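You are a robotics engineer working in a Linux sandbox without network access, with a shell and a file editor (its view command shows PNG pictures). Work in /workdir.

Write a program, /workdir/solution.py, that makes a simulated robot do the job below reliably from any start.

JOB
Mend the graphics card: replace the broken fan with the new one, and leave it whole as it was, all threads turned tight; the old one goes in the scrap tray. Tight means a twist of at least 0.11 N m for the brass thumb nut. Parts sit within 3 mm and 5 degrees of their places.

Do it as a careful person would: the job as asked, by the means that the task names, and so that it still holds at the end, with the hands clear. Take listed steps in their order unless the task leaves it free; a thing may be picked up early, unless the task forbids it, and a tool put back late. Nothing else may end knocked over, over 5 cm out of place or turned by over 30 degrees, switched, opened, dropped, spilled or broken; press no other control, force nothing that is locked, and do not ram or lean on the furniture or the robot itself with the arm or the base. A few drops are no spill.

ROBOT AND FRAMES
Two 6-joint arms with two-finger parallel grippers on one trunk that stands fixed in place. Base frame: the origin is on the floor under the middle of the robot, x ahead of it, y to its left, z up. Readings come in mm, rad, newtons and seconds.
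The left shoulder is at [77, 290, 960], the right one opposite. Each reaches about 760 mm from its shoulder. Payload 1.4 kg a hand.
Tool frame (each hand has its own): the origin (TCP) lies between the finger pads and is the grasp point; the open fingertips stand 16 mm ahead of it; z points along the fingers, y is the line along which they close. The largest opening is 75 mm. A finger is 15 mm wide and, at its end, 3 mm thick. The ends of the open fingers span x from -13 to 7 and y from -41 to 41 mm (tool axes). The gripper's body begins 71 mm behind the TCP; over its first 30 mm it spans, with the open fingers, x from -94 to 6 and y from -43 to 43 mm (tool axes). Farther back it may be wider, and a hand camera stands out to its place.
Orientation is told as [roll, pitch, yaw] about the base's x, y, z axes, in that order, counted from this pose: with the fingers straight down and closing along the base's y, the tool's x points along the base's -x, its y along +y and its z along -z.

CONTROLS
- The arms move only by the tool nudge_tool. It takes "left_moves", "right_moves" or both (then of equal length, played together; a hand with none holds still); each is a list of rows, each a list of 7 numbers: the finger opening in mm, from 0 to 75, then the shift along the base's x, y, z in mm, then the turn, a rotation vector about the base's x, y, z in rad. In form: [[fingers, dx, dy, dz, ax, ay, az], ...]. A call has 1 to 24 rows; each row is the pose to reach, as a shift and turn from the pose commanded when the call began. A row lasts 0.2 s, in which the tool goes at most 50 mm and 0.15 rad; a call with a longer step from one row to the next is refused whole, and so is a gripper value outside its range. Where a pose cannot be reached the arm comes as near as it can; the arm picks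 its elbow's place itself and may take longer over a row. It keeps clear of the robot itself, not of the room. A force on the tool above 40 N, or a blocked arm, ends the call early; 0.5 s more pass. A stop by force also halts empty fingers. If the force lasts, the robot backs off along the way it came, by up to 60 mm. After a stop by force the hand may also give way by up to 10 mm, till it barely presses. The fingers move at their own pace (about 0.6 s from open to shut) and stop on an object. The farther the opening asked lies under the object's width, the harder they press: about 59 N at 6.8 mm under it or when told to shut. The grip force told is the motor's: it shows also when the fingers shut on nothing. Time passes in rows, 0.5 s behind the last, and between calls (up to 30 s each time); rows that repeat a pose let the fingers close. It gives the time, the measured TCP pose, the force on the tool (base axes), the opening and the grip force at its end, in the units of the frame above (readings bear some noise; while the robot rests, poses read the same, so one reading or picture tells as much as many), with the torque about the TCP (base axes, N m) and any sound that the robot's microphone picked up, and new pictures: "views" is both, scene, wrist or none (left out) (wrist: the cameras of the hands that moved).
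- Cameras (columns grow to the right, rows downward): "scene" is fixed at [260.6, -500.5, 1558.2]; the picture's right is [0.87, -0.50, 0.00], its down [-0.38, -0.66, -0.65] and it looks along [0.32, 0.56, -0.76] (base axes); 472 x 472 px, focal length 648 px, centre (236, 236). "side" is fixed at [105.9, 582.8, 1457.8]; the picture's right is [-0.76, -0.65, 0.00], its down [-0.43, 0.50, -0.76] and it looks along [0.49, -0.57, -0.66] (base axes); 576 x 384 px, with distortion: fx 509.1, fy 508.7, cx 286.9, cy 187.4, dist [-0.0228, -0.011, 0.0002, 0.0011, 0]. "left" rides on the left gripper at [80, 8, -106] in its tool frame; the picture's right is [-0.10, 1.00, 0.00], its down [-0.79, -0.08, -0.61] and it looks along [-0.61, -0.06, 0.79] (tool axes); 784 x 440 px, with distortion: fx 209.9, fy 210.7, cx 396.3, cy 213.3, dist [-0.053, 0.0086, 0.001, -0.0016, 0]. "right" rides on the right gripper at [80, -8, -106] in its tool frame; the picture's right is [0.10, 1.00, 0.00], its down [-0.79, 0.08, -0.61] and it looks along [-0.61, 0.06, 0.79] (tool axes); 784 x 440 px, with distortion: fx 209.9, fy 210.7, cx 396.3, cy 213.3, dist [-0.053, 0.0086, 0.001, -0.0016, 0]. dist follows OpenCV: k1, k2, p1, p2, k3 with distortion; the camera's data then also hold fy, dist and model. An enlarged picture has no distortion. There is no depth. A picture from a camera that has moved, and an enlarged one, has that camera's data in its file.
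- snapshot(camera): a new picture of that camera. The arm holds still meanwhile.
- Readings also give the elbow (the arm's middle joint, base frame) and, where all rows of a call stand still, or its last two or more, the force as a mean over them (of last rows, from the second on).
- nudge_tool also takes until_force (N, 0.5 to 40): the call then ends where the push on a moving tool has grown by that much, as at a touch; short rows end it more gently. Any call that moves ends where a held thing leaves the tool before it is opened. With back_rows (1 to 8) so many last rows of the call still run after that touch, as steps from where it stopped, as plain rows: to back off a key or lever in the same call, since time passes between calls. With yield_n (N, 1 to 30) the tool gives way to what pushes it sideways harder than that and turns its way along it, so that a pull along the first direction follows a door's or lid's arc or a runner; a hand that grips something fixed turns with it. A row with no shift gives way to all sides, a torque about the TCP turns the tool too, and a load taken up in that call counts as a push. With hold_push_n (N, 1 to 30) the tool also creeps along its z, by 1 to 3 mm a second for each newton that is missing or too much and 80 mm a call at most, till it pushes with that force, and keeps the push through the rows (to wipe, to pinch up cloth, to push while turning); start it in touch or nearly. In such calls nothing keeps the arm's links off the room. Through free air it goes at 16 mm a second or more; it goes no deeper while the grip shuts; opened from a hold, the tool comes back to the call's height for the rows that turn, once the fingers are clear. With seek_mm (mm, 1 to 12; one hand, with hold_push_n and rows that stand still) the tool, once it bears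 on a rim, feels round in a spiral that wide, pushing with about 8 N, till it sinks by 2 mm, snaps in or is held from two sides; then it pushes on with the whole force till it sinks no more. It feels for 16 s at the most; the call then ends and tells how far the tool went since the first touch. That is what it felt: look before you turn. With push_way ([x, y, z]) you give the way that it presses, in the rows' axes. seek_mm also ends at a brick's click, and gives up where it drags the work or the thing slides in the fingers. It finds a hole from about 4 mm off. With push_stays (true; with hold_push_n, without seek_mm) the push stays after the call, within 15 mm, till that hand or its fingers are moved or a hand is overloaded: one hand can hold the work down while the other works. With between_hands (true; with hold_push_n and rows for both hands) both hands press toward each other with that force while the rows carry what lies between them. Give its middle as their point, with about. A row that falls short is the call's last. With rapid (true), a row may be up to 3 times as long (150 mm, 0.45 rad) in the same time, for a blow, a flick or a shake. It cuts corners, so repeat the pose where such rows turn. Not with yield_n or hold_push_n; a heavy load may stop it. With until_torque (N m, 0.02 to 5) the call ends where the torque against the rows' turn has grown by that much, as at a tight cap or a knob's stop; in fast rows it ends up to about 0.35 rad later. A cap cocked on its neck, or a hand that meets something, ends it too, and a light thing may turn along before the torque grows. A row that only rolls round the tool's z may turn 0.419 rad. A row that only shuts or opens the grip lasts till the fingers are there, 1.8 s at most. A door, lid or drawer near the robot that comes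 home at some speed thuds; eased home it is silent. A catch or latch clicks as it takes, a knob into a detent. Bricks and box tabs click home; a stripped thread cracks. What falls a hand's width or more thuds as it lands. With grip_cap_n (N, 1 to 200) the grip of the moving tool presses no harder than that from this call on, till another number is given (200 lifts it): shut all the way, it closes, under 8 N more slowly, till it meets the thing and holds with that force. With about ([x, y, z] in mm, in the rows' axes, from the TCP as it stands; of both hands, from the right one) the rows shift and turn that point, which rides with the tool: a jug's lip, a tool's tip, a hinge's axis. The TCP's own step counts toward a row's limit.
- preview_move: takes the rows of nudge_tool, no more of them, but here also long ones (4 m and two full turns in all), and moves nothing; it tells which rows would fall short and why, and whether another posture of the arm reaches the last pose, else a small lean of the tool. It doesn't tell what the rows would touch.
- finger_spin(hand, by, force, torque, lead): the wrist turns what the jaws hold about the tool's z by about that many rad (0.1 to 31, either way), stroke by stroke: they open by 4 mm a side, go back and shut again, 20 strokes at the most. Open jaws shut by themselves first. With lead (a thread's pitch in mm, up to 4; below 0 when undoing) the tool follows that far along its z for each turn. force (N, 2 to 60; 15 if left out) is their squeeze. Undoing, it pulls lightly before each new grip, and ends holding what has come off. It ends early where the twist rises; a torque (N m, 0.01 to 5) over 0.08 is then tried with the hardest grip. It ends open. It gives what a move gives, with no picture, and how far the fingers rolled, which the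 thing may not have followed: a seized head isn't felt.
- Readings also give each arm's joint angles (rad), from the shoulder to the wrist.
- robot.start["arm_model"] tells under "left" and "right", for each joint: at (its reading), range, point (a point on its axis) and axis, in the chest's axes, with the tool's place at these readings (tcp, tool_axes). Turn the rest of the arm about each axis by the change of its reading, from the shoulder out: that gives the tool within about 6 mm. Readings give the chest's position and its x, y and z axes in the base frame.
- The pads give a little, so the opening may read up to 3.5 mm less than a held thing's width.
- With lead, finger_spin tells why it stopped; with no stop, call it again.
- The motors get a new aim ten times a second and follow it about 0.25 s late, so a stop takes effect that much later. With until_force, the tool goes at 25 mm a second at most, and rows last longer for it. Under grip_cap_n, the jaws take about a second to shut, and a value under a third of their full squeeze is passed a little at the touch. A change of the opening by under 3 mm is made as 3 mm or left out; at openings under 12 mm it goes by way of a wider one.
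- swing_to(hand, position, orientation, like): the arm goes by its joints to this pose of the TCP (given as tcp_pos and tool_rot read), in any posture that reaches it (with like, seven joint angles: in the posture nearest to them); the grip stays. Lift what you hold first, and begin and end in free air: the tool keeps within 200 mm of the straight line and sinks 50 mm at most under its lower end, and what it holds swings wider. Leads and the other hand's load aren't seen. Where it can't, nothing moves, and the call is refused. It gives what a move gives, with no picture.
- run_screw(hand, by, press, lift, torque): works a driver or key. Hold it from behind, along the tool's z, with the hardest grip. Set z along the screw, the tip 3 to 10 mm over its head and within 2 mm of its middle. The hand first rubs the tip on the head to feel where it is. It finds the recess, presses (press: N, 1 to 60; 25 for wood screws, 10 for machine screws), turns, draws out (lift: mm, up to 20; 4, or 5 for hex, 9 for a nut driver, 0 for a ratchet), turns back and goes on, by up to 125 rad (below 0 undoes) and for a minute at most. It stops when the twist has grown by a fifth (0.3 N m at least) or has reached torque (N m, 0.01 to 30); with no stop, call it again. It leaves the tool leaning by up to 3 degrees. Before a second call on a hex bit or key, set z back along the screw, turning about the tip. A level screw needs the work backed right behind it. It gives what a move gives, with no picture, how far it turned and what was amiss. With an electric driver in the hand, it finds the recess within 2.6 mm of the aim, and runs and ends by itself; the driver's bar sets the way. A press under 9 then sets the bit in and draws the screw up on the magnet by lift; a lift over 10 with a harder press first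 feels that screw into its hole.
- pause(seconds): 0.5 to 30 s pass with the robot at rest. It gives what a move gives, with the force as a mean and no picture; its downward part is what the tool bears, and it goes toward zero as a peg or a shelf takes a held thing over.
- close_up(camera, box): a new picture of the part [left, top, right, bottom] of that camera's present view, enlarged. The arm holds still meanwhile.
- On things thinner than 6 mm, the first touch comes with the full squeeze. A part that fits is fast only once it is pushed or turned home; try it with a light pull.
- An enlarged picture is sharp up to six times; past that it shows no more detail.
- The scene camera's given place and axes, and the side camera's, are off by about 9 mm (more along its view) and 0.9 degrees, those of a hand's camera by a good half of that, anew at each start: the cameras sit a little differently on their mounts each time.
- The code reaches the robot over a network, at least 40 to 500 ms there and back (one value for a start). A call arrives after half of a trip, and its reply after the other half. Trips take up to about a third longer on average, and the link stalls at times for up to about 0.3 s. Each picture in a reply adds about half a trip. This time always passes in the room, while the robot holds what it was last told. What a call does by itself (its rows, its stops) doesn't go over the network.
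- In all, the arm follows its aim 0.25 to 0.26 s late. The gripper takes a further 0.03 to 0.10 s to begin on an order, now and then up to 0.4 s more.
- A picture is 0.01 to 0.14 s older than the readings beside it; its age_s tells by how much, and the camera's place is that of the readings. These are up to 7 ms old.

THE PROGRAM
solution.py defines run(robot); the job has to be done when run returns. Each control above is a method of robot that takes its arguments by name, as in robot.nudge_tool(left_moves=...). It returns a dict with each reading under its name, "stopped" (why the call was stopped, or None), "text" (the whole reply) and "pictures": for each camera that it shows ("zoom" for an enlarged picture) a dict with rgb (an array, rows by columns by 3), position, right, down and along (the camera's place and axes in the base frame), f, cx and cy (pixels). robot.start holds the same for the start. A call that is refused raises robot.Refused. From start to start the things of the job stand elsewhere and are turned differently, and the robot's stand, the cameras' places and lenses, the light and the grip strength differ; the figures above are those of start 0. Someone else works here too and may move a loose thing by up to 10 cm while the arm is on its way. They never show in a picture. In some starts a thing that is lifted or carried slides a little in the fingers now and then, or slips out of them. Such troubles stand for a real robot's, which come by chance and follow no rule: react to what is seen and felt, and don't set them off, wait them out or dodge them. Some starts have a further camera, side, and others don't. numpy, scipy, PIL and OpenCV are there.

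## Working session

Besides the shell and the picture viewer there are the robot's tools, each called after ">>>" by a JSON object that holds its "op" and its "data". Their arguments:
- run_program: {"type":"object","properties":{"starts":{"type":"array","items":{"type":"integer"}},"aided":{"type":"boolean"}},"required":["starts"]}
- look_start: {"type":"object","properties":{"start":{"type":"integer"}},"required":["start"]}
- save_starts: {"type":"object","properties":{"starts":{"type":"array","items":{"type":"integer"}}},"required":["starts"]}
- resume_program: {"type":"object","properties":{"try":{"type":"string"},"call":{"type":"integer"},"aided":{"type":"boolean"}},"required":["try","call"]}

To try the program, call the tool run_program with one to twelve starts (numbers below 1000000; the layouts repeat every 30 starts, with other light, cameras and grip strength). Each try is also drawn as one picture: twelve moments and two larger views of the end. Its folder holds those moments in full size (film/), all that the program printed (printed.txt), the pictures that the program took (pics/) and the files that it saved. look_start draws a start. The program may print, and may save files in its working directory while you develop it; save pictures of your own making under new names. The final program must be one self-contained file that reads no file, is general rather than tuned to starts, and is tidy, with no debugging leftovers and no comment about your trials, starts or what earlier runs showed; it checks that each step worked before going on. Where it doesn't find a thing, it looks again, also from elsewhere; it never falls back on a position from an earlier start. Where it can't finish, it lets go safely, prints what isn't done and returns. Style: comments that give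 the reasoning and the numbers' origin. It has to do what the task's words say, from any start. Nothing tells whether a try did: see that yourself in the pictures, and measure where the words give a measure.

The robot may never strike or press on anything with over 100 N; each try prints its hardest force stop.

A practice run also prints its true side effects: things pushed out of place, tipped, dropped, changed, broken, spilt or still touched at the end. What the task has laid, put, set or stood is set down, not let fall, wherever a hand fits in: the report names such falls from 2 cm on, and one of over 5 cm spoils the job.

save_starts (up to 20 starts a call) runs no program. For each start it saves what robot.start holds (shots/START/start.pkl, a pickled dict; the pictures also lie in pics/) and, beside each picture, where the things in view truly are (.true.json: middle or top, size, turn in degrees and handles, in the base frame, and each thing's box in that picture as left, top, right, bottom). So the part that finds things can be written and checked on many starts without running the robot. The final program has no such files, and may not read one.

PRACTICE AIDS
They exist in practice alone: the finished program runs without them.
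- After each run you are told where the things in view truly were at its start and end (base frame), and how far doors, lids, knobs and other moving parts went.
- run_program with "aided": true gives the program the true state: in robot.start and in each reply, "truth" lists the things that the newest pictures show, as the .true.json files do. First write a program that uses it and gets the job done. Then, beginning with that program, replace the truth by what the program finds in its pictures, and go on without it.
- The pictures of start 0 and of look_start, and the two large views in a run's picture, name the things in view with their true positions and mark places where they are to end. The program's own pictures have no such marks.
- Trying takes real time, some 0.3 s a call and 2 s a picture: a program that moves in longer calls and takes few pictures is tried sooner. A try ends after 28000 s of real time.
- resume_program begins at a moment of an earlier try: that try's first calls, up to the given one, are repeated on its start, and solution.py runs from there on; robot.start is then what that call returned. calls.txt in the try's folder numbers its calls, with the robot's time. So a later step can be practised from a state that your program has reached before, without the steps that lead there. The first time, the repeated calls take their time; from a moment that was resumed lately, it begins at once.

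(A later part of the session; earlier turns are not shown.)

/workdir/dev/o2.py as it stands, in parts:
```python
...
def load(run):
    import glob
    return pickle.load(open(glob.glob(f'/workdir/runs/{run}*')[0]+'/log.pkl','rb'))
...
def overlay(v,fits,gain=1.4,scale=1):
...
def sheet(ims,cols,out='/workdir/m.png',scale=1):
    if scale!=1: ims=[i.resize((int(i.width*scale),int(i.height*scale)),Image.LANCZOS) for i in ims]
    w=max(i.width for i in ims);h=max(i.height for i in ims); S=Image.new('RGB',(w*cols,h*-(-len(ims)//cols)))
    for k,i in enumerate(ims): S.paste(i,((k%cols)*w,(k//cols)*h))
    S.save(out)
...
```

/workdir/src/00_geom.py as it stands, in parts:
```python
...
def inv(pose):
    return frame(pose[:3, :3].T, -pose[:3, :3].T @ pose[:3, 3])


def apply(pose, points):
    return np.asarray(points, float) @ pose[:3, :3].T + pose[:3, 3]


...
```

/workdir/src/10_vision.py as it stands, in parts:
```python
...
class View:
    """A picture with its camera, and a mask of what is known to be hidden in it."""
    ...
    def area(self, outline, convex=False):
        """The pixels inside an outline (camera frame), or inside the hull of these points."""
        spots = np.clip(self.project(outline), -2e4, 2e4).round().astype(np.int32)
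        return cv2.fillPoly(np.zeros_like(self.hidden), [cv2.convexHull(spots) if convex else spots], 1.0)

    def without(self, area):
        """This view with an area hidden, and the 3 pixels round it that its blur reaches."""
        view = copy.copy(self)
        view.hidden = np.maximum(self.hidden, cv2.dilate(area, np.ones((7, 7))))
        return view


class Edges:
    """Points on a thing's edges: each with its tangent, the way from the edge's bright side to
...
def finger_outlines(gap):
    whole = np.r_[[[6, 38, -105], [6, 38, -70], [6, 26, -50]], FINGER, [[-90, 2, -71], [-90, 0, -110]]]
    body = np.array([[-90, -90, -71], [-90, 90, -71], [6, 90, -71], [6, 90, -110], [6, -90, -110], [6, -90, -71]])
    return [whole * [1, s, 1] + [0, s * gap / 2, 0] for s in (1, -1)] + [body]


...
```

```bash
cd /workdir; awk '/CHECKPOINT take off the thumb nut at/{f=1} f' runs/017_start14/trace.txt | cut -c1-170 | head -150
```

```text
[25 38.8] CHECKPOINT take off the thumb nut at the card's end
[27 47.8]    travelled left [417. 183. 824.] miss [ 0.7 -0.3  0.3 -0.1  0.2  0.1]
[28 47.8]      fit card span 7.5 n 316/324 0.98  [ 1.4 -2.2  0.1  0.2 -0.2  0.3] 0.1s
[28 47.8]    saw card [397.  248.1 772.2 -74.8   0.2] learnt truth@28 [389, 251, 763, -75, 0]
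[29 48.7]    settle 1 [ 0.2  0.3 -0.  -0.1 -0.   0.2]
[31 51.0]      fit e card's end span 7.5 n 67/74 0.91  [-0.1 -0.  -0.5  0.   0.   0.2] 0.0s
[31 51.0]      fit card span 7.5 n 294/304 0.97  [-0.3  0.5 -0.  -0.1  0.1 -0.3] 0.1s
[31 51.0]    on card e card's end [ 0.2 -0.2 -0.3  0.1 -0.1  0.5] truth@31 [371, 316, 780, -75, 0] [406, 187, 780, -75, 0]
[31 51.0]    rise 0.14 card [397.4 248.5 772.2 -75.    0. ] truth@31 [371, 316, 780, -75, 0] [406, 187, 780, -75, 0]
[32 52.0]    settle 1 [ 1.2 -0.1  1.2 -0.1  0.1  0.4]
[33 57.4]    turned False (4.0, 0.23) roll 1.98 F [4.2, 0.2, -0.9] T [0.03, -0.2, -0.07] gap 14.6 lead [ 0.4 -1.1  0.3 -0.  -0.6  1.5]
[35 62.2]      fit e card's end span 7.5 n 61/74 0.82  [-0.1 -0.6 -0.1  0.   0.   0.1] 0.0s
[35 62.2]      fit card span 7.5 n 288/296 0.97  [-0.1 -0.7 -0.   0.  -0.1  0.1] 0.1s
[35 62.2]    on card e card's end [ 0.  -0.1  0.5 -0.   0.1 -0.1] truth@35 [371, 316, 780, -75, 0] [406, 187, 781, 154, 0]
[35 62.2]    rise 0.58 card [396.7 248.4 772.1 -74.9   0.1] truth@35 [371, 316, 780, -75, 0] [406, 187, 781, 154, 0]
[36 63.1]    settle 1 [-0.  -0.5  0.2 -0.   0.3  0.4]
[37 68.5]    turned False (4.0, 0.23) roll 1.99 F [3.6, -0.5, -0.4] T [0.16, -0.22, -0.07] gap 14.3 lead [ 0.3 -1.1  0.3 -0.4 -0.7  1.3]
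[39 73.3]      fit e card's end span 7.5 n 69/74 0.93  [ 0.9 -3.6 -0.8  0.  -0.   1.3] 0.0s
[39 73.3]      fit card span 7.5 n 289/297 0.97  [ 0.7 -1.9 -0.3 -0.  -0.1 -1.1] 0.1s
[39 73.3]    on card e card's end [ 0.2 -0.3  0.5  0.   0.   2.4] truth@39 [370, 315, 780, -76, 0] [403, 185, 781, 22, 0]
[39 73.3]    rise 1.07 card [395.  247.2 771.8 -76.    0.1] truth@39 [370, 315, 780, -76, 0] [403, 185, 781, 22, 0]
[40 74.2]    settle 1 [-1.2 -0.2  0.4 -0.2 -0.1 -0.4]
[41 79.6]    turned False (4.0, 0.23) roll 2.0 F [4.4, 0.0, -1.8] T [-0.05, -0.2, -0.1] gap 14.6 lead [ 0.5 -1.2  0.3 -0.1  0.7  1.6]
[43 84.4]      fit e card's end span 7.5 n 65/74 0.88  [-0.  -2.4 -0.1  0.   0.   0.9] 0.0s
[43 84.4]      fit card span 7.5 n 288/298 0.97  [-0.1 -1.5 -0.1 -0.1  0.1 -0.8] 0.1s
[43 84.4]    on card e card's end [ 0.   0.   1.7  0.1 -0.   1.6] truth@43 [370, 315, 780, -77, 0] [401, 185, 782, -109, 0]
[43 84.4]    rise 1.64 card [393.5 246.9 771.7 -76.8   0.1] truth@43 [370, 315, 780, -77, 0] [401, 185, 782, -109, 0]
[44 85.3]    settle 1 [-0.8 -1.1  0.6 -0.1  0.1 -0. ]
[45 90.7]    turned False (4.0, 0.23) roll 2.0 F [4.4, 0.6, -1.1] T [-0.05, -0.2, -0.08] gap 14.3 lead [ 0.5 -1.1  0.8 -0.8 -0.5  1.1]
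[47 95.5]      fit e card's end span 7.5 n 60/74 0.81  [ 0.4 -0.7  0.3  0.  -0.   0. ] 0.0s
[47 95.5]      fit card span 7.5 n 287/298 0.96  [ 0.5 -0.5  0.1  0.  -0.  -0.2] 0.1s
[47 95.5]    on card e card's end [-0.1  0.1  2.3 -0.   0.   0.3] truth@47 [370, 315, 780, -77, 0] [400, 185, 782, 118, 0]
[47 95.5]    rise 2.15 card [393.2 246.2 771.8 -77.    0.1] truth@47 [370, 315, 780, -77, 0] [400, 185, 782, 118, 0]
[48 96.4]    settle 1 [-0.3  0.2 -1.5  0.4  0.3  1.1]
[49 101.8]    turned False (4.0, 0.23) roll 1.98 F [4.1, 0.8, -0.4] T [0.05, -0.22, -0.06] gap 14.3 lead [ 0.5 -1.2  0.7 -0.5 -1.1  1.5]
[51 106.5]      fit e card's end span 7.5 n 66/74 0.89  [-0.3 -0.4 -0.6  0.  -0.  -0.3] 0.0s
[51 106.5]      fit card span 7.5 n 293/302 0.97  [-0.4  0.  -0.1 -0.  -0.  -0.1] 0.1s
[51 106.5]    on card e card's end [ 0.1 -0.3  2.2  0.1  0.  -0.2] truth@51 [370, 314, 780, -77, 0] [399, 184, 783, -13, 0]
[51 106.5]    rise 2.68 card [393.1 246.6 771.7 -77.1   0.1] truth@51 [370, 314, 780, -77, 0] [399, 184, 783, -13, 0]
[51 106.5]    settle 0 [-0.1 -0.7  0.3 -0.4  0.1  0. ]
[52 112.1]    turned False (4.0, 0.23) roll 2.0 F [3.0, -0.1, -1.0] T [-0.03, -0.27, -0.09] gap 14.6 lead [ 0.3 -1.4  0.8 -0.8  0.4  1.4]
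[54 116.9]      fit e card's end span 7.5 n 57/74 0.77  [ 0.7 -1.9 -0.1  0.  -0.   0. ] 0.0s
[54 116.9]      fit card span 7.5 n 288/298 0.97  [ 0.6 -1.2  0.1  0.1  0.1 -0.6] 0.1s
[54 116.9]    on card e card's end [ 0.1 -0.   3.  -0.  -0.1  0.6] truth@54 [369, 314, 780, -78, 0] [398, 183, 783, -145, 0]
[54 116.9]    rise 3.21 card [392.1 245.7 771.8 -77.7   0. ] truth@54 [369, 314, 780, -78, 0] [398, 183, 783, -145, 0]
[55 117.8]    settle 1 [-0.7 -1.1  0.4 -0.1 -0.  -0.4]
[56 123.2]    turned False (4.0, 0.23) roll 2.01 F [4.6, -0.3, -1.3] T [-0.11, -0.13, -0.05] gap 14.3 lead [ 0.3 -1.2  0.3 -0.2 -0.1  0.7]
[58 128.0]      fit e card's end span 7.5 n 59/74 0.80  [-0.1 -1.  -0.2  0.  -0.  -0. ] 0.0s
[58 128.0]      fit card span 7.5 n 283/298 0.95  [-0.1 -0.4 -0.1 -0.   0.  -0.5] 0.1s
[58 128.0]    on card e card's end [-0.  -0.1  3.6  0.  -0.   0.4] truth@58 [369, 314, 780, -78, 0] [397, 183, 784, 83, 0]
[58 128.0]    rise 3.68 card [391.7 245.7 771.7 -78.2   0.1] truth@58 [369, 314, 780, -78, 0] [397, 183, 784, 83, 0]
[59 128.9]    settle 1 [ 0.8 -0.6  1.2 -0.1  0.   0.7]
[60 134.3]    turned False (4.0, 0.23) roll 1.99 F [4.6, 0.9, -0.7] T [-0.04, -0.14, -0.09] gap 14.6 lead [ 0.5 -1.1  0.6 -0.7 -0.2  1.1]
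[62 139.0]      fit e card's end span 7.5 n 59/74 0.80  [ 0.1 -0.2 -0.6  0.   0.  -0.1] 0.0s
[62 139.0]      fit card span 7.5 n 273/299 0.91  [-0.1  0.  -0.  -0.   0.   0.1] 0.1s
[62 139.0]    on card e card's end [ 0.2 -0.3  3.6  0.  -0.  -0.2] truth@62 [369, 314, 780, -78, 0] [397, 183, 784, -47, 0]
[62 139.0]    rise 4.21 card [391.7 245.9 771.7 -78.1   0.1] truth@62 [369, 314, 780, -78, 0] [397, 183, 784, -47, 0]
[63 140.0]    settle 1 [-0.  -0.3  0.1 -0.1  0.2  0.1]
[64 145.4]    turned False (4.0, 0.23) roll 2.0 F [4.0, 0.2, -1.7] T [0.01, -0.23, -0.1] gap 14.6 lead [ 0.5 -1.3  0.6 -0.4 -0.5  1.4]
[68 152.7]      fit e card's end span 7.5 n 63/74 0.85  [ 0.2 -1.8 -0.2  0.  -0.   0.1] 0.0s
[68 152.7]      fit card span 7.5 n 276/300 0.92  [ 0.2 -1.   0.2  0.  -0.1 -0.4] 0.1s
[68 152.7]    on card e card's end [ 0.1 -0.3  4.2  0.   0.1  0.5] truth@68 [369, 314, 780, -79, 0] [396, 182, 785, -179, 0]
[68 152.7]    rise 4.68 card [390.7 245.5 771.9 -78.5   0.1] truth@68 [369, 314, 780, -79, 0] [396, 182, 785, -179, 0]
[71 155.1]    settle 3 [ 0.6  0.   1.   0.2 -0.4  0. ]
[72 160.6]    turned False (4.0, 0.23) roll 1.99 F [4.9, -1.3, -0.8] T [0.01, -0.06, -0.03] gap 14.3 lead [ 0.3 -1.3  0.5 -0.3  0.3  1.1]
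[74 164.3]   set_down left thumb nut at the card's end [ 400.   115.   756.  -168.1    0. ]
[75 169.1]    travelled left [401. 114. 791.] miss [ 4.5 -1.5  3.1 -0.3 -0.8  0.4]
[76 169.1]      fit e card's end span 4.5 n 37/43 0.86  [ 0.   1.1  0.8 -0.   0.  -0. ] 0.0s
[77 171.9]   let_go [ 400.2  114.6  756.  -168.2    0.2] F [-0.8, 0.9, 6.1] T [0.07, 0.04, -0.07] gap 14.3 lead [-0.4  1.9  0.7 -1.5 -0.2  0.8]
[79 175.2] CHECKPOINT take off the thumb nut by the bracket
[80 180.8]    travelled left [377. 311. 824.] miss [-0.8 -0.7 -0.8 -0.3  0.2  0. ]
[81 180.8]      fit card span 7.5 n 179/180 0.99  [-1.5  0.2 -1.4 -0.   0.3 -0.2] 0.1s
[81 180.8]    saw card [390.6 246.4 770.9 -78.7   0.1] learnt truth@81 [382, 248, 763, -79, 0]
[81 180.8]    settle 0 [-0.6  0.7 -1.8 -0.   0.3  0.2]
[83 183.4]      fit  the bracket span 7.5 n 61/74 0.82  [ 0.5  0.2 -0.4  0.  -0.   0.6] 0.0s
[83 183.4]      fit card span 7.5 n 126/127 0.99  [ 0.3  0.3  0.  -0.1  0.1 -0.1] 0.1s
[83 183.4]    on card  the bracket [ 0.1 -0.3 -0.6  0.1 -0.2  0.8] truth@83 [369, 314, 780, -79, 0] [389, 118, 748, -40, 0]
[83 183.4]    rise -0.12 card [391.  246.2 770.9 -78.8   0.3] truth@83 [369, 314, 780, -79, 0] [389, 118, 748, -40, 0]
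[85 185.1]    settle 2 [-1.1  0.  -0.9  0.2  0.7  1. ]
[86 190.5]    turned False (4.0, 0.23) roll 1.98 F [2.8, 1.2, -2.1] T [0.12, -0.16, -0.09] gap 14.6 lead [ 0.6 -1.   0.2 -0.2 -1.2  1.3]
[88 195.2]      fit  the bracket span 7.5 n 54/74 0.73  [-0.3 -3.4  0.3  0.  -0.   0.2] 0.0s
[88 195.2]      fit card span 7.5 n 125/130 0.96  [-0.1 -1.7  0.1  0.   0.   1.3] 0.1s
[88 195.2]    on card  the bracket [-0.2 -0.1  0.6  0.  -0.  -1.1] truth@88 [366, 314, 781, 150, 0] [389, 118, 748, -40, 0]
[88 195.2]    rise 0.51 card [389.3 245.9 771.  -77.6   0.3] truth@88 [366, 314, 781, 150, 0] [389, 118, 748, -40, 0]
[89 196.2]    settle 1 [-1.1 -0.2  0.3  0.2 -0.1 -0.1]
[90 201.6]    turned False (4.0, 0.23) roll 2.0 F [4.0, 2.2, -1.4] T [0.04, 0.16, -0.08] gap 14.3 lead [ 0.4 -1.1  0.5 -0.1 -0.1  1.1]
[92 206.3]      fit  the bracket span 7.5 n 63/74 0.85  [-1.5  0.4  1.5  0.1 -0.1  9.9] 0.0s
[92 206.3]      fit card span 7.5 n 130/133 0.98  [-0.7 -0.2  0.1  0.1 -0.  -0. ] 0.1s
[92 206.3]    on card  the bracket [-0.8  0.6  2.4  0.  -0.   9.9] truth@92 [366, 314, 781, 18, 0] [389, 118, 748, -40, 0]
[92 206.3]    rise 0.83 card [388.9 246.5 771.1 -77.6   0.2] truth@92 [366, 314, 781, 18, 0] [389, 118, 748, -40, 0]
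[93 207.3]    settle 1 [ 0.3  0.2  0.7 -0.2 -0.   0.5]
[94 212.7]    turned False (4.0, 0.23) roll 1.99 F [3.9, 1.7, -2.1] T [0.15, -0.06, -0.08] gap 14.6 lead [ 0.4 -1.1  0.6 -0.2 -0.5  1.2]
[96 217.4]      fit  the bracket span 7.5 n 52/74 0.70  [ 0.4 -0.1 -0.3  0.  -0.   0. ] 0.0s
[96 217.4]      fit card span 7.5 n 130/132 0.98  [ 0.4 -0.1 -0.3  0.   0.  -0. ] 0.1s
[96 217.4]    on card  the bracket [ 0.1  0.   1.3  0.  -0.   0.1] truth@96 [366, 314, 782, -113, 0] [389, 118, 748, -40, 0]
[96 217.4]    rise 1.4 card [388.9 246.2 770.8 -77.6   0.2] truth@96 [366, 314, 782, -113, 0] [389, 118, 748, -40, 0]
[98 219.1]    settle 2 [-0.5  0.6 -0.9  0.5  0.2  0.4]
[99 224.5]    turned False (4.0, 0.23) roll 1.99 F [5.2, 1.2, -2.7] T [0.14, 0.15, -0.05] gap 14.6 lead [ 0.6 -1.1  0.4 -0.1 -1.2  0.9]
[101 229.3]      fit  the bracket span 7.5 n 46/74 0.62 FAIL [-0.9 -0.3  0.6  0.1 -0.1 -0. ] 0.1s
[102 229.3]      fit card span 7.5 n 135/139 0.97  [-0.8 -0.2  0.4  0.   0.   0.2] 0.1s
[102 229.3]    saw card [388.3 246.6 771.4 -77.4   0.2] learnt truth@102 [380, 249, 763, -77, 0]
[102 229.3] TROUBLE the thumb nut by the bracket is not seen clearly on the card
[104 234.9]    travelled left [374. 312. 826.] miss [ 1.4 -0.6  1.7 -0.1 -0.4 -0.1]
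[105 234.9]      fit card span 7.5 n 183/183 1.00  [ 1.   1.4  0.3  0.2 -0.2  0.1] 0.1s
[105 234.9]    saw card [389.8 246.  771.7 -77.4   0.2] learnt truth@105 [380, 249, 763, -77, 0]
[106 236.0]    settle 1 [ 1.6  0.2  0.3  0.2 -0.4  0.5]
[108 238.2]      fit  the bracket span 7.5 n 45/74 0.61 FAIL [-0.2 -0.4  0.3  0.  -0.   0. ] 0.0s
[109 238.2]      fit card span 7.5 n 131/138 0.95  [-0.  -1.1 -0.2 -0.1  0.3 -0.4] 0.1s
[109 238.2]    saw card [388.8 245.9 771.6 -77.7   0.2] learnt truth@109 [380, 249, 763, -77, 0]
[109 238.2] TROUBLE the thumb nut by the bracket is not seen clearly on the card
[111 243.6]    travelled left [375. 311. 826.] miss [ 2.  -0.4  2.5 -0.1 -0.7  0. ]
[112 243.6]      fit card span 7.5 n 177/178 0.99  [ 0.6 -0.3  0.   0.  -0.2 -0.1] 0.1s
[112 243.6]    saw card [388.7 245.4 771.7 -77.8   0.1] learnt truth@112 [380, 249, 763, -77, 0]
[112 243.6]    settle 0 [ 1.8 -0.9  2.3 -0.3 -0.8 -0. ]
[114 245.9]      fit  the bracket span 7.5 n 53/74 0.72  [-0.6  0.7 -0.2  0.  -0.  -0. ] 0.0s
[114 245.9]      fit card span 7.5 n 131/133 0.98  [-0.7  0.9 -0.3  0.1  0.2  0.1] 0.1s
[114 245.9]    on card  the bracket [ 0.  -0.1  1.7 -0.  -0.3 -0.1] truth@114 [365, 314, 782, 116, 0] [389, 118, 748, -40, 0]
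[114 245.9]    rise 1.89 card [389.4 246.4 771.4 -77.7   0.3] truth@114 [365, 314, 782, 116, 0] [389, 118, 748, -40, 0]
[116 247.7]    settle 2 [-0.6 -0.5 -1.  -0.4  0.1  0.6]
[117 253.2]    turned False (4.0, 0.23) roll 1.99 F [3.5, 2.2, -2.4] T [0.1, -0.06, -0.07] gap 14.3 lead [ 0.6 -1.5  0.6 -0.3 -0.6  1.4]
[119 258.0]      fit  the bracket span 7.5 n 56/74 0.76  [ 0.4 -1.5 -0.9  0.  -0.  -0. ] 0.0s
[119 258.0]      fit card span 7.5 n 129/132 0.98  [-0.  -0.6  0.1 -0.2 -0.   0.4] 0.1s
[119 258.0]    on card  the bracket [ 0.4 -0.4  1.4  0.3 -0.  -0.5] truth@119 [365, 314, 783, -15, 0] [389, 118, 748, -40, 0]
[119 258.0]    rise 2.34 card [388.8 246.2 771.4 -77.3   0.2] truth@119 [365, 314, 783, -15, 0] [389, 118, 748, -40, 0]
[119 258.0]    settle 0 [ 0.8 -1.1  1.  -0.1 -0.1  0.1]
[120 263.6]    turned False (4.0, 0.23) roll 1.99 F [2.8, 4.0, -2.8] T [-0.06, -0.18, -0.07] gap 14.6 lead [ 0.6 -1.1  0.5 -1.3 -0.2  1.3]
[122 268.4]      fit  the bracket span 7.5 n 52/74 0.70  [-1.2 -3.4  0.4  0.  -0.   0. ] 0.0s
[122 268.4]      fit card span 7.5 n 130/135 0.96  [-1.2 -2.   0.1 -0.  -0.1  1.3] 0.1s
[122 268.4]    on card  the bracket [-0.   0.1  3.4  0.   0.1 -1.3] truth@122 [361, 314, 783, -145, 0] [389, 118, 748, -40, 0]
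[122 268.4]    rise 3.16 card [386.6 247.  771.5 -75.9   0.1] truth@122 [361, 314, 783, -145, 0] [389, 118, 748, -40, 0]
[124 270.0]    settle 2 [-0.5  0.4 -1.4  0.1 -0.3 -0.2]
[125 275.4]    turned False (4.0, 0.23) roll 1.99 F [3.4, 1.6, -2.0] T [0.09, -0.12, -0.11] gap 14.6 lead [ 0.4 -1.   0.2 -0.6 -0.1  1.4]
[127 280.2]      fit  the bracket span 7.5 n 60/74 0.81  [-1.  -4.9 -1.6  0.  -0.  -0.2] 0.0s
[127 280.2]      fit card span 7.5 n 137/142 0.96  [-1.6 -2.1 -0.2 -0.1  0.1  1.7] 0.1s
[127 280.2]    on card  the bracket [ 0.5 -0.9  2.2  0.1 -0.1 -1.9] truth@127 [357, 314, 784, 83, 0] [389, 118, 748, -40, 0]
[127 280.2]    rise 3.67 card [384.2 248.  771.3 -74.2   0.2] truth@127 [357, 314, 784, 83, 0] [389, 118, 748, -40, 0]
[129 281.9]    settle 2 [ 0.9 -0.  -0.9 -0.   0.1  0.4]
[130 287.3]    turned False (4.0, 0.23) roll 1.99 F [2.8, 2.3, -2.7] T [0.12, -0.15, -0.07] gap 14.3 lead [ 0.5 -1.   0.3 -0.8 -0.9  1.4]
[132 292.1]      fit  the bracket span 7.5 n 63/74 0.85  [ 0.4 -4.5 -1.9  0.  -0.  -0. ] 0.0s
[132 292.1]      fit card span 7.5 n 136/141 0.96  [-0.2 -2.1 -0.4 -0.2 -0.2  1.3] 0.1s
[132 292.1]    on card  the bracket [ 0.6 -0.9  2.9  0.2  0.1 -1.3] truth@132 [354, 314, 784, -47, 0] [389, 118, 748, -40, 0]
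[132 292.1]    rise 4.45 card [382.1 247.6 770.9 -73.    0.3] truth@132 [354, 314, 784, -47, 0] [389, 118, 748, -40, 0]
[134 293.8]    settle 2 [ 0.2 -0.1 -0.   0.2  0.1 -0.7]
[135 299.2]    turned False (4.0, 0.23) roll 2.01 F [2.1, 2.8, -2.2] T [0.07, -0.15, -0.09] gap 14.6 lead [ 0.6 -0.9  0.2 -0.7 -1.2  1.2]
[139 307.1]      fit  the bracket span 7.5 n 64/74 0.86  [ 0.6 -9.7 -1.8  0.  -0.   0.1] 0.0s
[139 307.1]      fit card span 7.5 n 137/144 0.95  [ 0.  -4.4 -0.2 -0.4 -0.1  3.1] 0.1s
[139 307.1]    on card  the bracket [ 0.5 -1.8  3.2  0.5  0.1 -3. ] truth@139 [346, 312, 785, -178, 0] [389, 118, 748, -40, 0]
[139 307.1]    rise 5.68 card [377.9 246.3 770.7 -69.8   0.7] truth@139 [346, 312, 785, -178, 0] [389, 118, 748, -40, 0]
[140 308.0]    settle 1 [ 0.  -0.6 -0.9  0.1  0.4 -0. ]
[141 313.4]    turned False (4.0, 0.23) roll 2.0 F [3.4, 1.4, -1.8] T [0.11, -0.04, -0.06] gap 14.3 lead [ 0.7 -0.8  0.3 -0.1 -1.   1.3]
```

View /workdir/runs/017_start14/film.png

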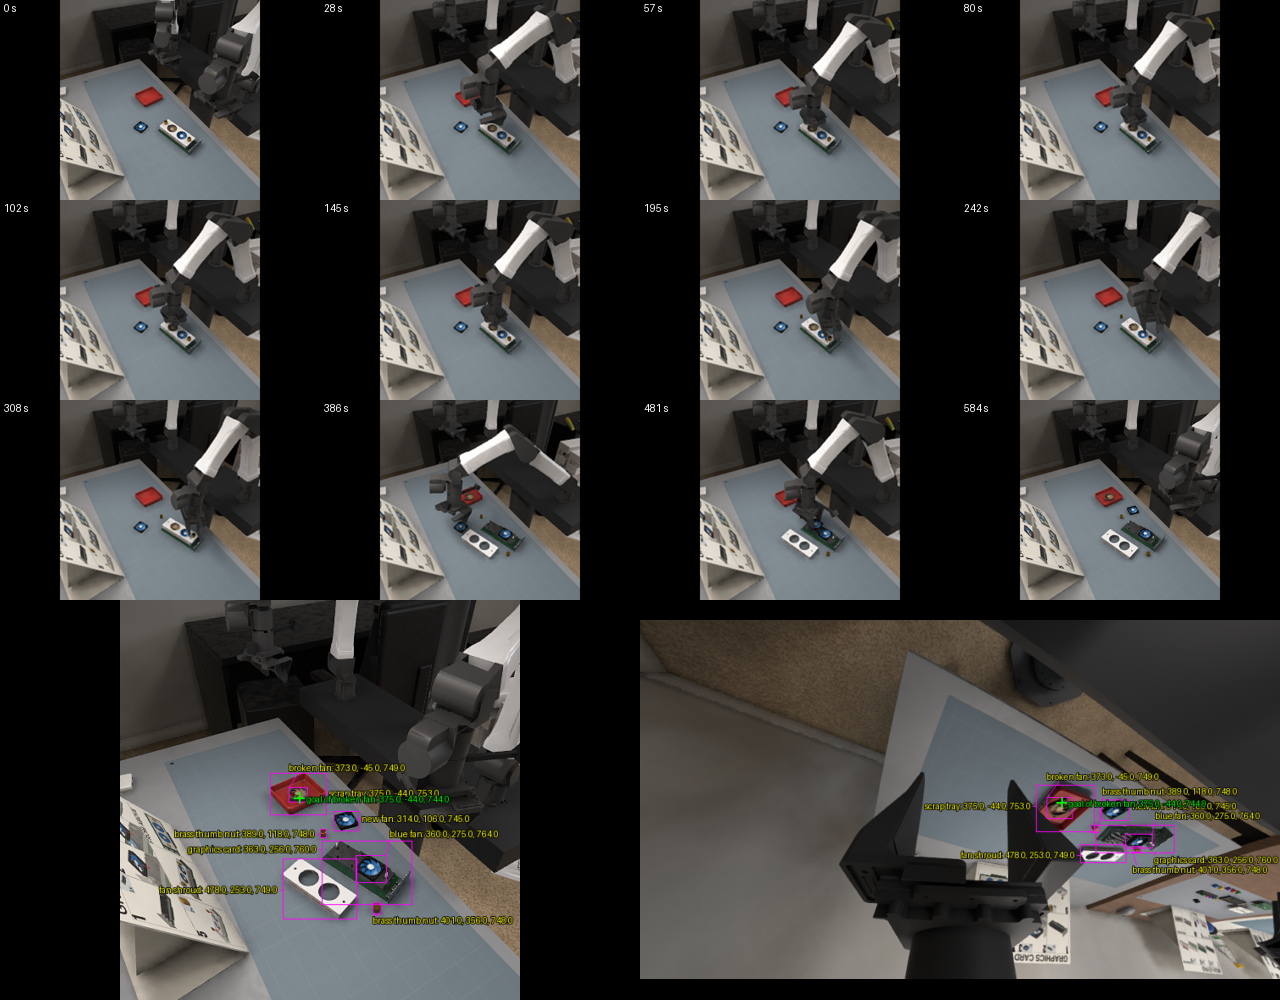

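```bash
cd /workdir && ls runs/017_start14/pics | head -8; ls runs/017_start14/pics | wc -l; head -5 runs/017_start14/calls.txt | cut -c1-200; awk '/CHECKPOINT take off the shroud/{f=1} f' runs/017_start14/trace.txt | cut -c1-150 | head -110
```

```text
000_left.json
000_left.png
000_right.json
000_right.png
000_scene.json
000_scene.png
000_side.json
000_side.png
198
1 2.4 s nudge_tool
2 7.2 s nudge_tool
3 7.2 s close_up
4 7.5 s close_up
5 10.9 s nudge_tool
[148 328.0] CHECKPOINT take off the shroud
[148 328.0]   pick left shroud lean 0 roll -1.05 stretch 0.646 strain 5
[149 333.0]    travelled left [378. 246. 835.] miss [ 1.  -0.1 -2.   0.  -0.1  0.4]
[150 333.0]      fit card span 7.5 n 412/412 1.00  [ 0.5  1.2  1.5  0.1  0.1 -0.2] 0.1s
[150 333.0]    saw card [379.4 246.1 772.2 -69.9   0.6] learnt truth@150 [369, 249, 763, -70, 0]
[152 335.1]      fit card span 7.5 n 407/407 1.00  [ 0.8 -1.4 -0.  -0.3 -0.2 -0.2] 0.1s
[152 335.1]    saw card [378.7 245.  772.2 -70.    0.7] learnt truth@152 [369, 249, 763, -70, 0]
[152 335.1]    settle 0 [ 1.2 -0.9  0.9 -0.3 -0.1 -0.3]
[154 337.5]      fit card span 7.5 n 372/400 0.93  [-0.1 -0.  -0.1 -0.1  0.1  0.2] 0.1s
[154 337.5]    saw card [379.  245.  772.1 -69.7   0.7] learnt truth@154 [369, 249, 763, -70, 0]
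[157 339.9]    settle 3 [-0.   0.  -0.3  0.   0.4  0.2]
[159 344.5]   picked [377.4 245.5 796.2 -69.7   0.8] F [1.0, 1.1, -4.1] T [0.01, -0.05, -0.06] gap 58.5 lead [ 0.1 -1.1 -1.1  0.6  0.   0.5]
[159 344.5]   set_down left shroud [490.  250.  759.  -69.7   0. ]
[160 348.1]    travelled left [490. 250. 793.] miss [ 1.  -0.3  0.1 -0.  -0.   0.3]
[161 348.1]      fit shroud span 4.5 n 196/255 0.77  [ 0.8  0.2 -0.1  0.9 -0.3 -0. ] 0.0s
[162 351.0]   let_go [489.7 249.4 759.9 -69.6   0.3] F [-1.7, -1.1, 6.3] T [0.12, -0.02, -0.08] gap 58.5 lead [-0.4  2.2  0.3 -1.3 -0.5  0.5]
[164 354.3] CHECKPOINT put the broken fan in the scrap tray
[164 354.3]   pick left broken fan lean 0 roll -0.98 stretch 0.682 strain 5
[165 357.1]    travelled left [389. 219. 837.] miss [1.1 1.6 0.3 0.1 0.  0.2]
[166 357.1]      fit card span 7.5 n 350/361 0.97  [-0.4 -0.1  0.1  0.1 -0.1 -0.3] 0.1s
[166 357.1]    saw card [378.9 245.4 772.3 -70.    0.6] learnt truth@166 [363, 256, 760, -70, 0]
[168 359.0]      fit card span 7.5 n 329/353 0.93  [ 0.2  0.2 -0.2  0.1  0.1  0.2] 0.1s
[168 359.0]    saw card [379.3 245.1 772.1 -69.8   0.4] learnt truth@168 [363, 256, 760, -70, 0]
[168 359.0]    settle 0 [ 1.5 -0.4  0.3  0.2 -0.3  0.4]
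[170 361.2]      fit card span 7.5 n 313/349 0.90  [ 0.1 -0.4 -0.5 -0.2  0.  -0.1] 0.1s
[170 361.2]    saw card [379.  244.9 771.6 -69.9   0.5] learnt truth@170 [363, 256, 760, -70, 0]
[172 362.8]    settle 2 [-0.7  0.7 -0.8  0.6  0.5  0.4]
[174 367.5]   picked [387.  219.2 792.1 -69.9   0.7] F [1.9, -0.6, -3.7] T [0.01, -0.02, 0.03] gap 49.0 lead [-0.  -1.2 -1.1  0.7 -0.   0.1]
[175 371.6]    travelled left [383. -47. 803.] miss [ 2.7  1.9 -1.1 -0.  -0.   0.6]
[176 371.6]      fit scrap tray span 7.5 n 101/101 1.00  [-2.4 -4.5  4.1 -0.9 -0.3  1.7] 0.0s
[176 371.6]    saw scrap tray [381.4 -50.8 770.1   5.3   0.9]  truth@176 [375, -44, 753, 5, 0]
[176 371.6]   set_down left broken fan [ 381.5  -51.   758.1 -120.     0. ]
[177 373.1]    travelled left [381. -52. 797.] miss [ 2.5 -1.7  2.9 -0.4 -0.3 -0. ]
[178 373.1]      fit broken fan span 4.5 n 65/81 0.80  [ 0.2  0.4  0.9  1.   0.2 -0.2] 0.0s
[179 376.0]   let_go [ 381.   -50.8  758.6 -119.8    0.2] F [-2.3, -0.3, 5.1] T [-0.03, -0.08, 0.01] gap 49.0 lead [-0.4  2.   0.3 -1.3 -0.6 -0.6]
[182 379.4]      fit broken fan span 7.5 n 103/144 0.72  [-0.7 -1.3  3.3  0.7 -0.   0.1] 0.1s
[182 379.4]    saw broken fan [ 380.2  -49.6  761.4 -119.7    0.7]  truth@182 [373, -45, 749, -120, 0]
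[182 379.4] CHECKPOINT fit the new fan
[182 379.4]   pick left new fan lean 12 roll 0.76 stretch 0.899 strain 14
[184 386.7]    travelled left [512. 117. 819.] miss [ 0.1 -0.6  0.1 -0.  -0.  -0.1]
[185 386.7]      fit new fan span 7.5 n 159/176 0.90  [-2.1  1.6  2.9 -0.  -0.5  1.4] 0.1s
[185 386.7]    saw new fan [515.8 120.3 751.5  22.9   0.4] learnt truth@185 [506, 125, 745, 113, 0]
[187 388.6]      fit new fan span 7.5 n 147/176 0.84  [-0.6 -0.4 -0.6  0.1  0.   0. ] 0.1s
[187 388.6]    saw new fan [515.3 119.8 750.6  23.    0.3] learnt truth@187 [506, 125, 745, 113, 0]
[187 388.6]    settle 0 [ 0.9 -0.3  0.2 -0.1  0.  -0. ]
[189 390.8]      fit new fan span 7.5 n 141/176 0.80  [ 0.8 -0.7 -0.  -0.2 -0.2  0.1] 0.1s
[189 390.8]    saw new fan [516.1 119.5 750.4  23.1   0.4] learnt truth@189 [506, 125, 745, 113, 0]
[194 394.7]    settle 5 [ 0.  -0.3  0.1 -0.2  0.2 -0.1]
[196 399.4]   picked [511.8 121.2 769.5  23.1   0.7] F [0.0, -0.2, -3.8] T [-0.03, -0.09, -0.02] gap 49.0 lead [ 0.1 -1.6 -1.5  0.9 -0.1 -0. ]
[196 399.4]   set_down left new fan [355.  70. 750. -30.   0.]
[197 402.7]    travelled left [349.  74. 789.] miss [ 3.1  0.6  1.7 -0.2 -0.3  0.5]
[198 402.7]      fit new fan span 4.5 n 78/116 0.67 FAIL [ 0.4  0.3  0.6  0.2 -0.4  0.5] 0.0s
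[198 402.7]      fit new fan span 15 n 79/116 0.68 FAIL [ 0.3  0.3  0.7  0.2 -0.3  0.5] 0.1s
[199 405.7]   let_go [353.9  69.8 749.5 -29.7   0.2] F [-2.2, 0.1, 7.9] T [-0.02, -0.13, -0.01] gap 49.0 lead [-0.6  2.   0.6 -1.7  0.3  0.4]
[201 408.9]   pick left new fan lean 0 roll 0.15 stretch 0.772 strain 0
[202 411.2]    travelled left [354.  70. 818.] miss [ 1.  -0.9 -0.7 -0.  -0.   0.1]
[203 411.2]      fit new fan span 7.5 n 146/176 0.83  [-1.4 -0.8  0.6  0.1 -0.2 -0.1] 0.1s
[203 411.2]    saw new fan [352.4  70.  750.5 -29.8   0.2] learnt truth@203 [344, 76, 745, 60, 0]
[205 413.4]      fit new fan span 7.5 n 135/176 0.77  [-1.3 -0.5 -0.1  0.   0.1 -0.3] 0.1s
[205 413.4]    saw new fan [351.1  70.2 750.4 -30.1   0.1] learnt truth@205 [344, 76, 745, 60, 0]
[205 413.4]    settle 0 [-0.2 -0.4  1.3  0.2  0.  -0.5]
[207 415.3]      fit new fan span 7.5 n 141/176 0.80  [ 0.3 -0.6 -0.3 -0.2  0.   0.2] 0.1s
[207 415.3]    saw new fan [351.1  69.6 750.1 -30.    0.1] learnt truth@207 [344, 76, 745, 60, 0]
[208 416.2]    settle 1 [ 0.  -0.2 -0.1  0.1  0.4  0.2]
[210 420.9]   picked [349.8  70.6 773.7 -30.    0.3] F [0.1, 0.4, -2.3] T [-0.04, -0.06, 0.03] gap 49.0 lead [ 0.1 -1.5 -0.9  0.4 -0.  -0.3]
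[211 424.2]    travelled left [389. 219. 800.] miss [ 1.4 -0.5  1.9  0.  -0.3  0.1]
[212 424.2]      fit new fan span 4.5 n 64/108 0.59 FAIL [ 0.1  0.1  0.6 -0.1 -0.  -0.2] 0.0s
[212 424.2]      fit new fan span 15 n 64/108 0.59 FAIL [ 0.1  0.1  0.6 -0.  -0.  -0.2] 0.1s
[213 424.2]      fit card span 7.5 n 216/220 0.98  [-0.3 -0.6 -0.3 -0.1  0.1  0.3] 0.1s
[213 424.2]    saw card [378.7 244.8 771.5 -69.5   0.5] learnt truth@213 [363, 256, 760, -70, 0]
[213 424.2] TROUBLE the new fan is not seen clearly on the card
[214 427.0]   set_down left new fan [325. 100. 750. -10.   0.]
[215 430.4]    travelled left [325. 100. 788.] miss [ 3.4 -1.2  2.7 -0.3 -0.3 -0. ]
[216 430.4]      fit new fan span 4.5 n 73/113 0.65 FAIL [ 0.4  0.   0.2  0.6 -0.4  0.1] 0.0s
[216 430.4]      fit new fan span 15 n 70/113 0.62 FAIL [ 0.4  0.   0.2  0.6 -0.6  0.2] 0.1s
[217 433.4]   let_go [324.7 100.6 748.6 -10.1   0.1] F [-0.1, -1.3, 6.6] T [-0.06, -0.11, 0.05] gap 49.0 lead [-0.4  1.9  0.5 -1.5 -0.2 -0.7]
[219 436.7]   pick left new fan lean 0 roll 0.47 stretch 0.683 strain 1
[220 438.8]    travelled left [325. 101. 818.] miss [-0.8  0.5 -3.6  0.2  0.2  0.1]
[221 438.8]      fit new fan span 7.5 n 146/176 0.83  [-0.8  0.9  0.4 -0.1 -0.1 -0.1] 0.0s
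[221 438.8]    saw new fan [324.  101.7 750.4 -10.1   0.1] learnt truth@221 [314, 107, 745, 79, 0]
[223 440.9]      fit new fan span 7.5 n 138/176 0.78  [ 0.9  0.3 -0.3  0.4 -0.1  0. ] 0.1s
[223 440.9]    saw new fan [324.8 101.8 750.  -10.1   0.4] learnt truth@223 [314, 107, 745, 79, 0]
[223 440.9]    settle 0 [ 1.4 -0.3  0.1  0.4 -0.3  0.3]
[225 443.1]      fit new fan span 7.5 n 141/176 0.80  [-1.9 -0.3 -0.5  0.1  0.2 -0.4] 0.1s
[225 443.1]    saw new fan [323.1 101.8 749.6 -10.5   0.3] learnt truth@225 [314, 107, 745, 79, 0]
[225 443.1]    settle 0 [-0.  -0.6  0.7  0.1  0.1 -0.5]
[227 447.8]   picked [321.4 102.9 773.5 -10.5   0.5] F [-0.1, 0.1, -3.5] T [-0.05, 0.0, -0.01] gap 49.0 lead [-0.  -1.2 -1.2  0.8  0.2 -0. ]
[228 451.6]    travelled left [389. 219. 799.] miss [ 2.6 -1.4  1.8 -0.  -0.2  0.1]
[229 451.6]      fit new fan span 4.5 n 65/108 0.60 FAIL [ 0.1  0.1  0.3 -0.3  0.1 -0.2] 0.0s
[229 451.6]      fit new fan span 15 n 66/108 0.61 FAIL [ 0.   0.1  0.3 -0.4 -0.  -0.2] 0.1s
[230 451.6]      fit card span 7.5 n 215/219 0.98  [-0.1 -0.4 -0.1 -0.1  0.1 -0.1] 0.1s
[230 451.6]    saw card [378.6 244.7 771.6 -69.6   0.6] learnt truth@230 [363, 256, 760, -70, 0]
[230 451.6] TROUBLE the new fan is not seen clearly on the card
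[231 454.3]   set_down left new fan [325.  100.  750.   -9.7   0. ]
[232 457.7]    travelled left [325. 100. 787.] miss [ 2.6 -1.5  2.  -0.3 -0.4  0.1]
[233 457.7]      fit new fan span 4.5 n 73/113 0.65 FAIL [ 0.6 -0.  -0.4  0.3 -0.7  0.3] 0.0s
[233 457.7]      fit new fan span 15 n 72/113 0.64 FAIL [ 0.6 -0.  -0.4  0.3 -0.7  0.3] 0.1s
[234 460.6]   let_go [324.2 100.2 749.4  -9.5   0.1] F [0.7, 0.3, 8.0] T [-0.01, -0.08, -0.06] gap 49.0 lead [ 0.1  1.9  0.6 -1.7  0.3  0.5]
[236 464.0]   pick left new fan lean 0 roll 0.48 stretch 0.682 strain 1
[237 466.1]    travelled left [324. 100. 818.] miss [-0.6  0.8 -3.3  0.3  0.5  0.1]
[238 466.1]      fit new fan span 7.5 n 144/176 0.82  [-0.4 -0.1  0.9 -0.2 -0.1  0.1] 0.1s
[238 466.1]    saw new fan [323.7 100.3 750.7  -9.3   0.2] learnt truth@238 [314, 107, 745, 80, 0]
[240 468.3]      fit new fan span 7.5 n 140/176 0.80  [-0.2  1.8 -0.8  0.6  0.   0.1] 0.1s
[240 468.3]    saw new fan [323.9 102.  749.9  -9.2   0.4] learnt truth@240 [314, 107, 745, 80, 0]
[241 469.2]    settle 1 [ 1.4  0.3  0.3  0.3 -0.2  0. ]
[243 471.1]      fit new fan span 7.5 n 138/176 0.78  [-0.6 -0.8 -0.1 -0.1  0.2 -0.3] 0.1s
[243 471.1]    saw new fan [323.4 101.3 749.9  -9.5   0.3] learnt truth@243 [314, 107, 745, 80, 0]
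[244 472.3]    settle 1 [ 0.7 -0.6 -0.7  0.1  0.4 -0.4]
[246 476.9]   picked [321.2 102.7 773.8  -9.5   0.5] F [1.0, 0.4, -2.6] T [-0.04, -0.04, -0.03] gap 49.0 lead [ 0.1 -1.1 -1.3  0.8  0.1  0.2]
[247 480.7]    travelled left [389. 219. 800.] miss [ 3.  -0.9  2.6 -0.1 -0.5  0.2]
```

```bash
cd /workdir && ls runs/017_start14/pics | sed -n 9,30p | tr '\n' ' '; cat >> dev/o2.py <<'E'
def rundir(run): return glob.glob(f'/workdir/runs/{run}*')[0]
_L={}
def V(run,n,base=0,hide=True):
    """view of call n (as numbered in trace.txt)"""
    L=_L.setdefault(run,None) or load(run); _L[run]=L
    name,k,o=L[n-1-base]; key,p=next(iter(o['pictures'].items()))
    idx=sum(1 for l in L[:n-base] if l[2].get('pictures'))
    f=glob.glob(f'{rundir(run)}/pics/{n:03d}_*.png') or glob.glob(f'{rundir(run)}/pics/{n-base:03d}_*.png')
    p=dict(p,rgb=np.array(Image.open(f[0]).convert('RGB'))); v=View(p)
    if 'pose' in k:
        v.pose=k['pose']
        if hide: v=v.without(np.max([v.area(apply(inv(k['X']),o)) for o in finger_outlines(k['gap'])],0))
    v.k=k; v.truth=o.get('truth'); return v
class F_:
    def __init__(s,d): s.pose=d['pose']; s.edges=Edges(d['edges'],0,0,0); s.agreed=d['agreed']; s.shown=d['shown']
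def pic(run,n,base=0,h=600,gain=1.3):
    v=V(run,n,base); im=overlay(v,[F_(d) for d in v.k.get('fits',[])],gain,h/v.height); ImageDraw.Draw(im).text((4,4),f'{run} {n}',fill=(255,255,0)); return im
E
cat > /tmp/a.py <<'E'
exec(open('/workdir/dev/o2.py').read())
sheet([pic('017_start14',n,h=520) for n in (101,198,212)]+[pic('017_start14',178,h=520)],2)
E
python3 /tmp/a.py
```

```text
004_zoom.json 004_zoom.png 005_zoom.json 005_zoom.png 007_right.json 007_right.png 008_zoom.json 008_zoom.png 009_zoom.json 009_zoom.png 010_zoom.json 010_zoom.png 013_right.json 013_right.png 017_left.json 017_left.png 018_zoom.json 018_zoom.png 019_zoom.json 019_zoom.png 021_left.json 021_left.png Traceback (most recent call last):
  File "/tmp/a.py", line 2, in <module>
    sheet([pic('017_start14',n,h=520) for n in (101,198,212)]+[pic('017_start14',178,h=520)],2)
           ~~~^^^^^^^^^^^^^^^^^^^^^^^
  File "<string>", line 86, in pic
  File "<string>", line 78, in V
IndexError: list index out of range
```

```bash
cd /workdir && sed -i "s|f=glob.glob(f'{rundir(run)}/pics/{n:03d}_\*.png') or glob.glob(f'{rundir(run)}/pics/{n-base:03d}_\*.png')|f=glob.glob(f'{rundir(run)}/pics/{n+1:03d}_*.png') or glob.glob(f'{rundir(run)}/pics/{n+1-base:03d}_*.png')|" dev/o2.py && python3 /tmp/a.py; ls runs/017_start14/pics | tail -4
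```

```text
350_zoom.json
350_zoom.png
354_zoom.json
354_zoom.pngTraceback (most recent call last):
  File "/tmp/a.py", line 2, in <module>
    sheet([pic('017_start14',n,h=520) for n in (101,198,212)]+[pic('017_start14',178,h=520)],2)
           ~~~^^^^^^^^^^^^^^^^^^^^^^^
  File "<string>", line 86, in pic
  File "<string>", line 78, in V
IndexError: list index out of range
```

```bash
cd /workdir && python3 - <<'E'
import re
s=open('dev/o2.py').read()
s=re.sub(r"    f=glob.glob\(f'\{rundir\(run\)\}/pics/\{n\+1.*\n", "    f=[sorted((x for x in glob.glob(f'{rundir(run)}/pics/*.png') if not x.split('/')[-1].startswith('000')),key=lambda x:int(x.split('/')[-1].split('_')[0]))[idx-1-sum(1 for l in L if l[2].get('pictures'))]]\n", s)
open('dev/o2.py','w').write(s)
E
python3 /tmp/a.py
```

```text
(no output)
```

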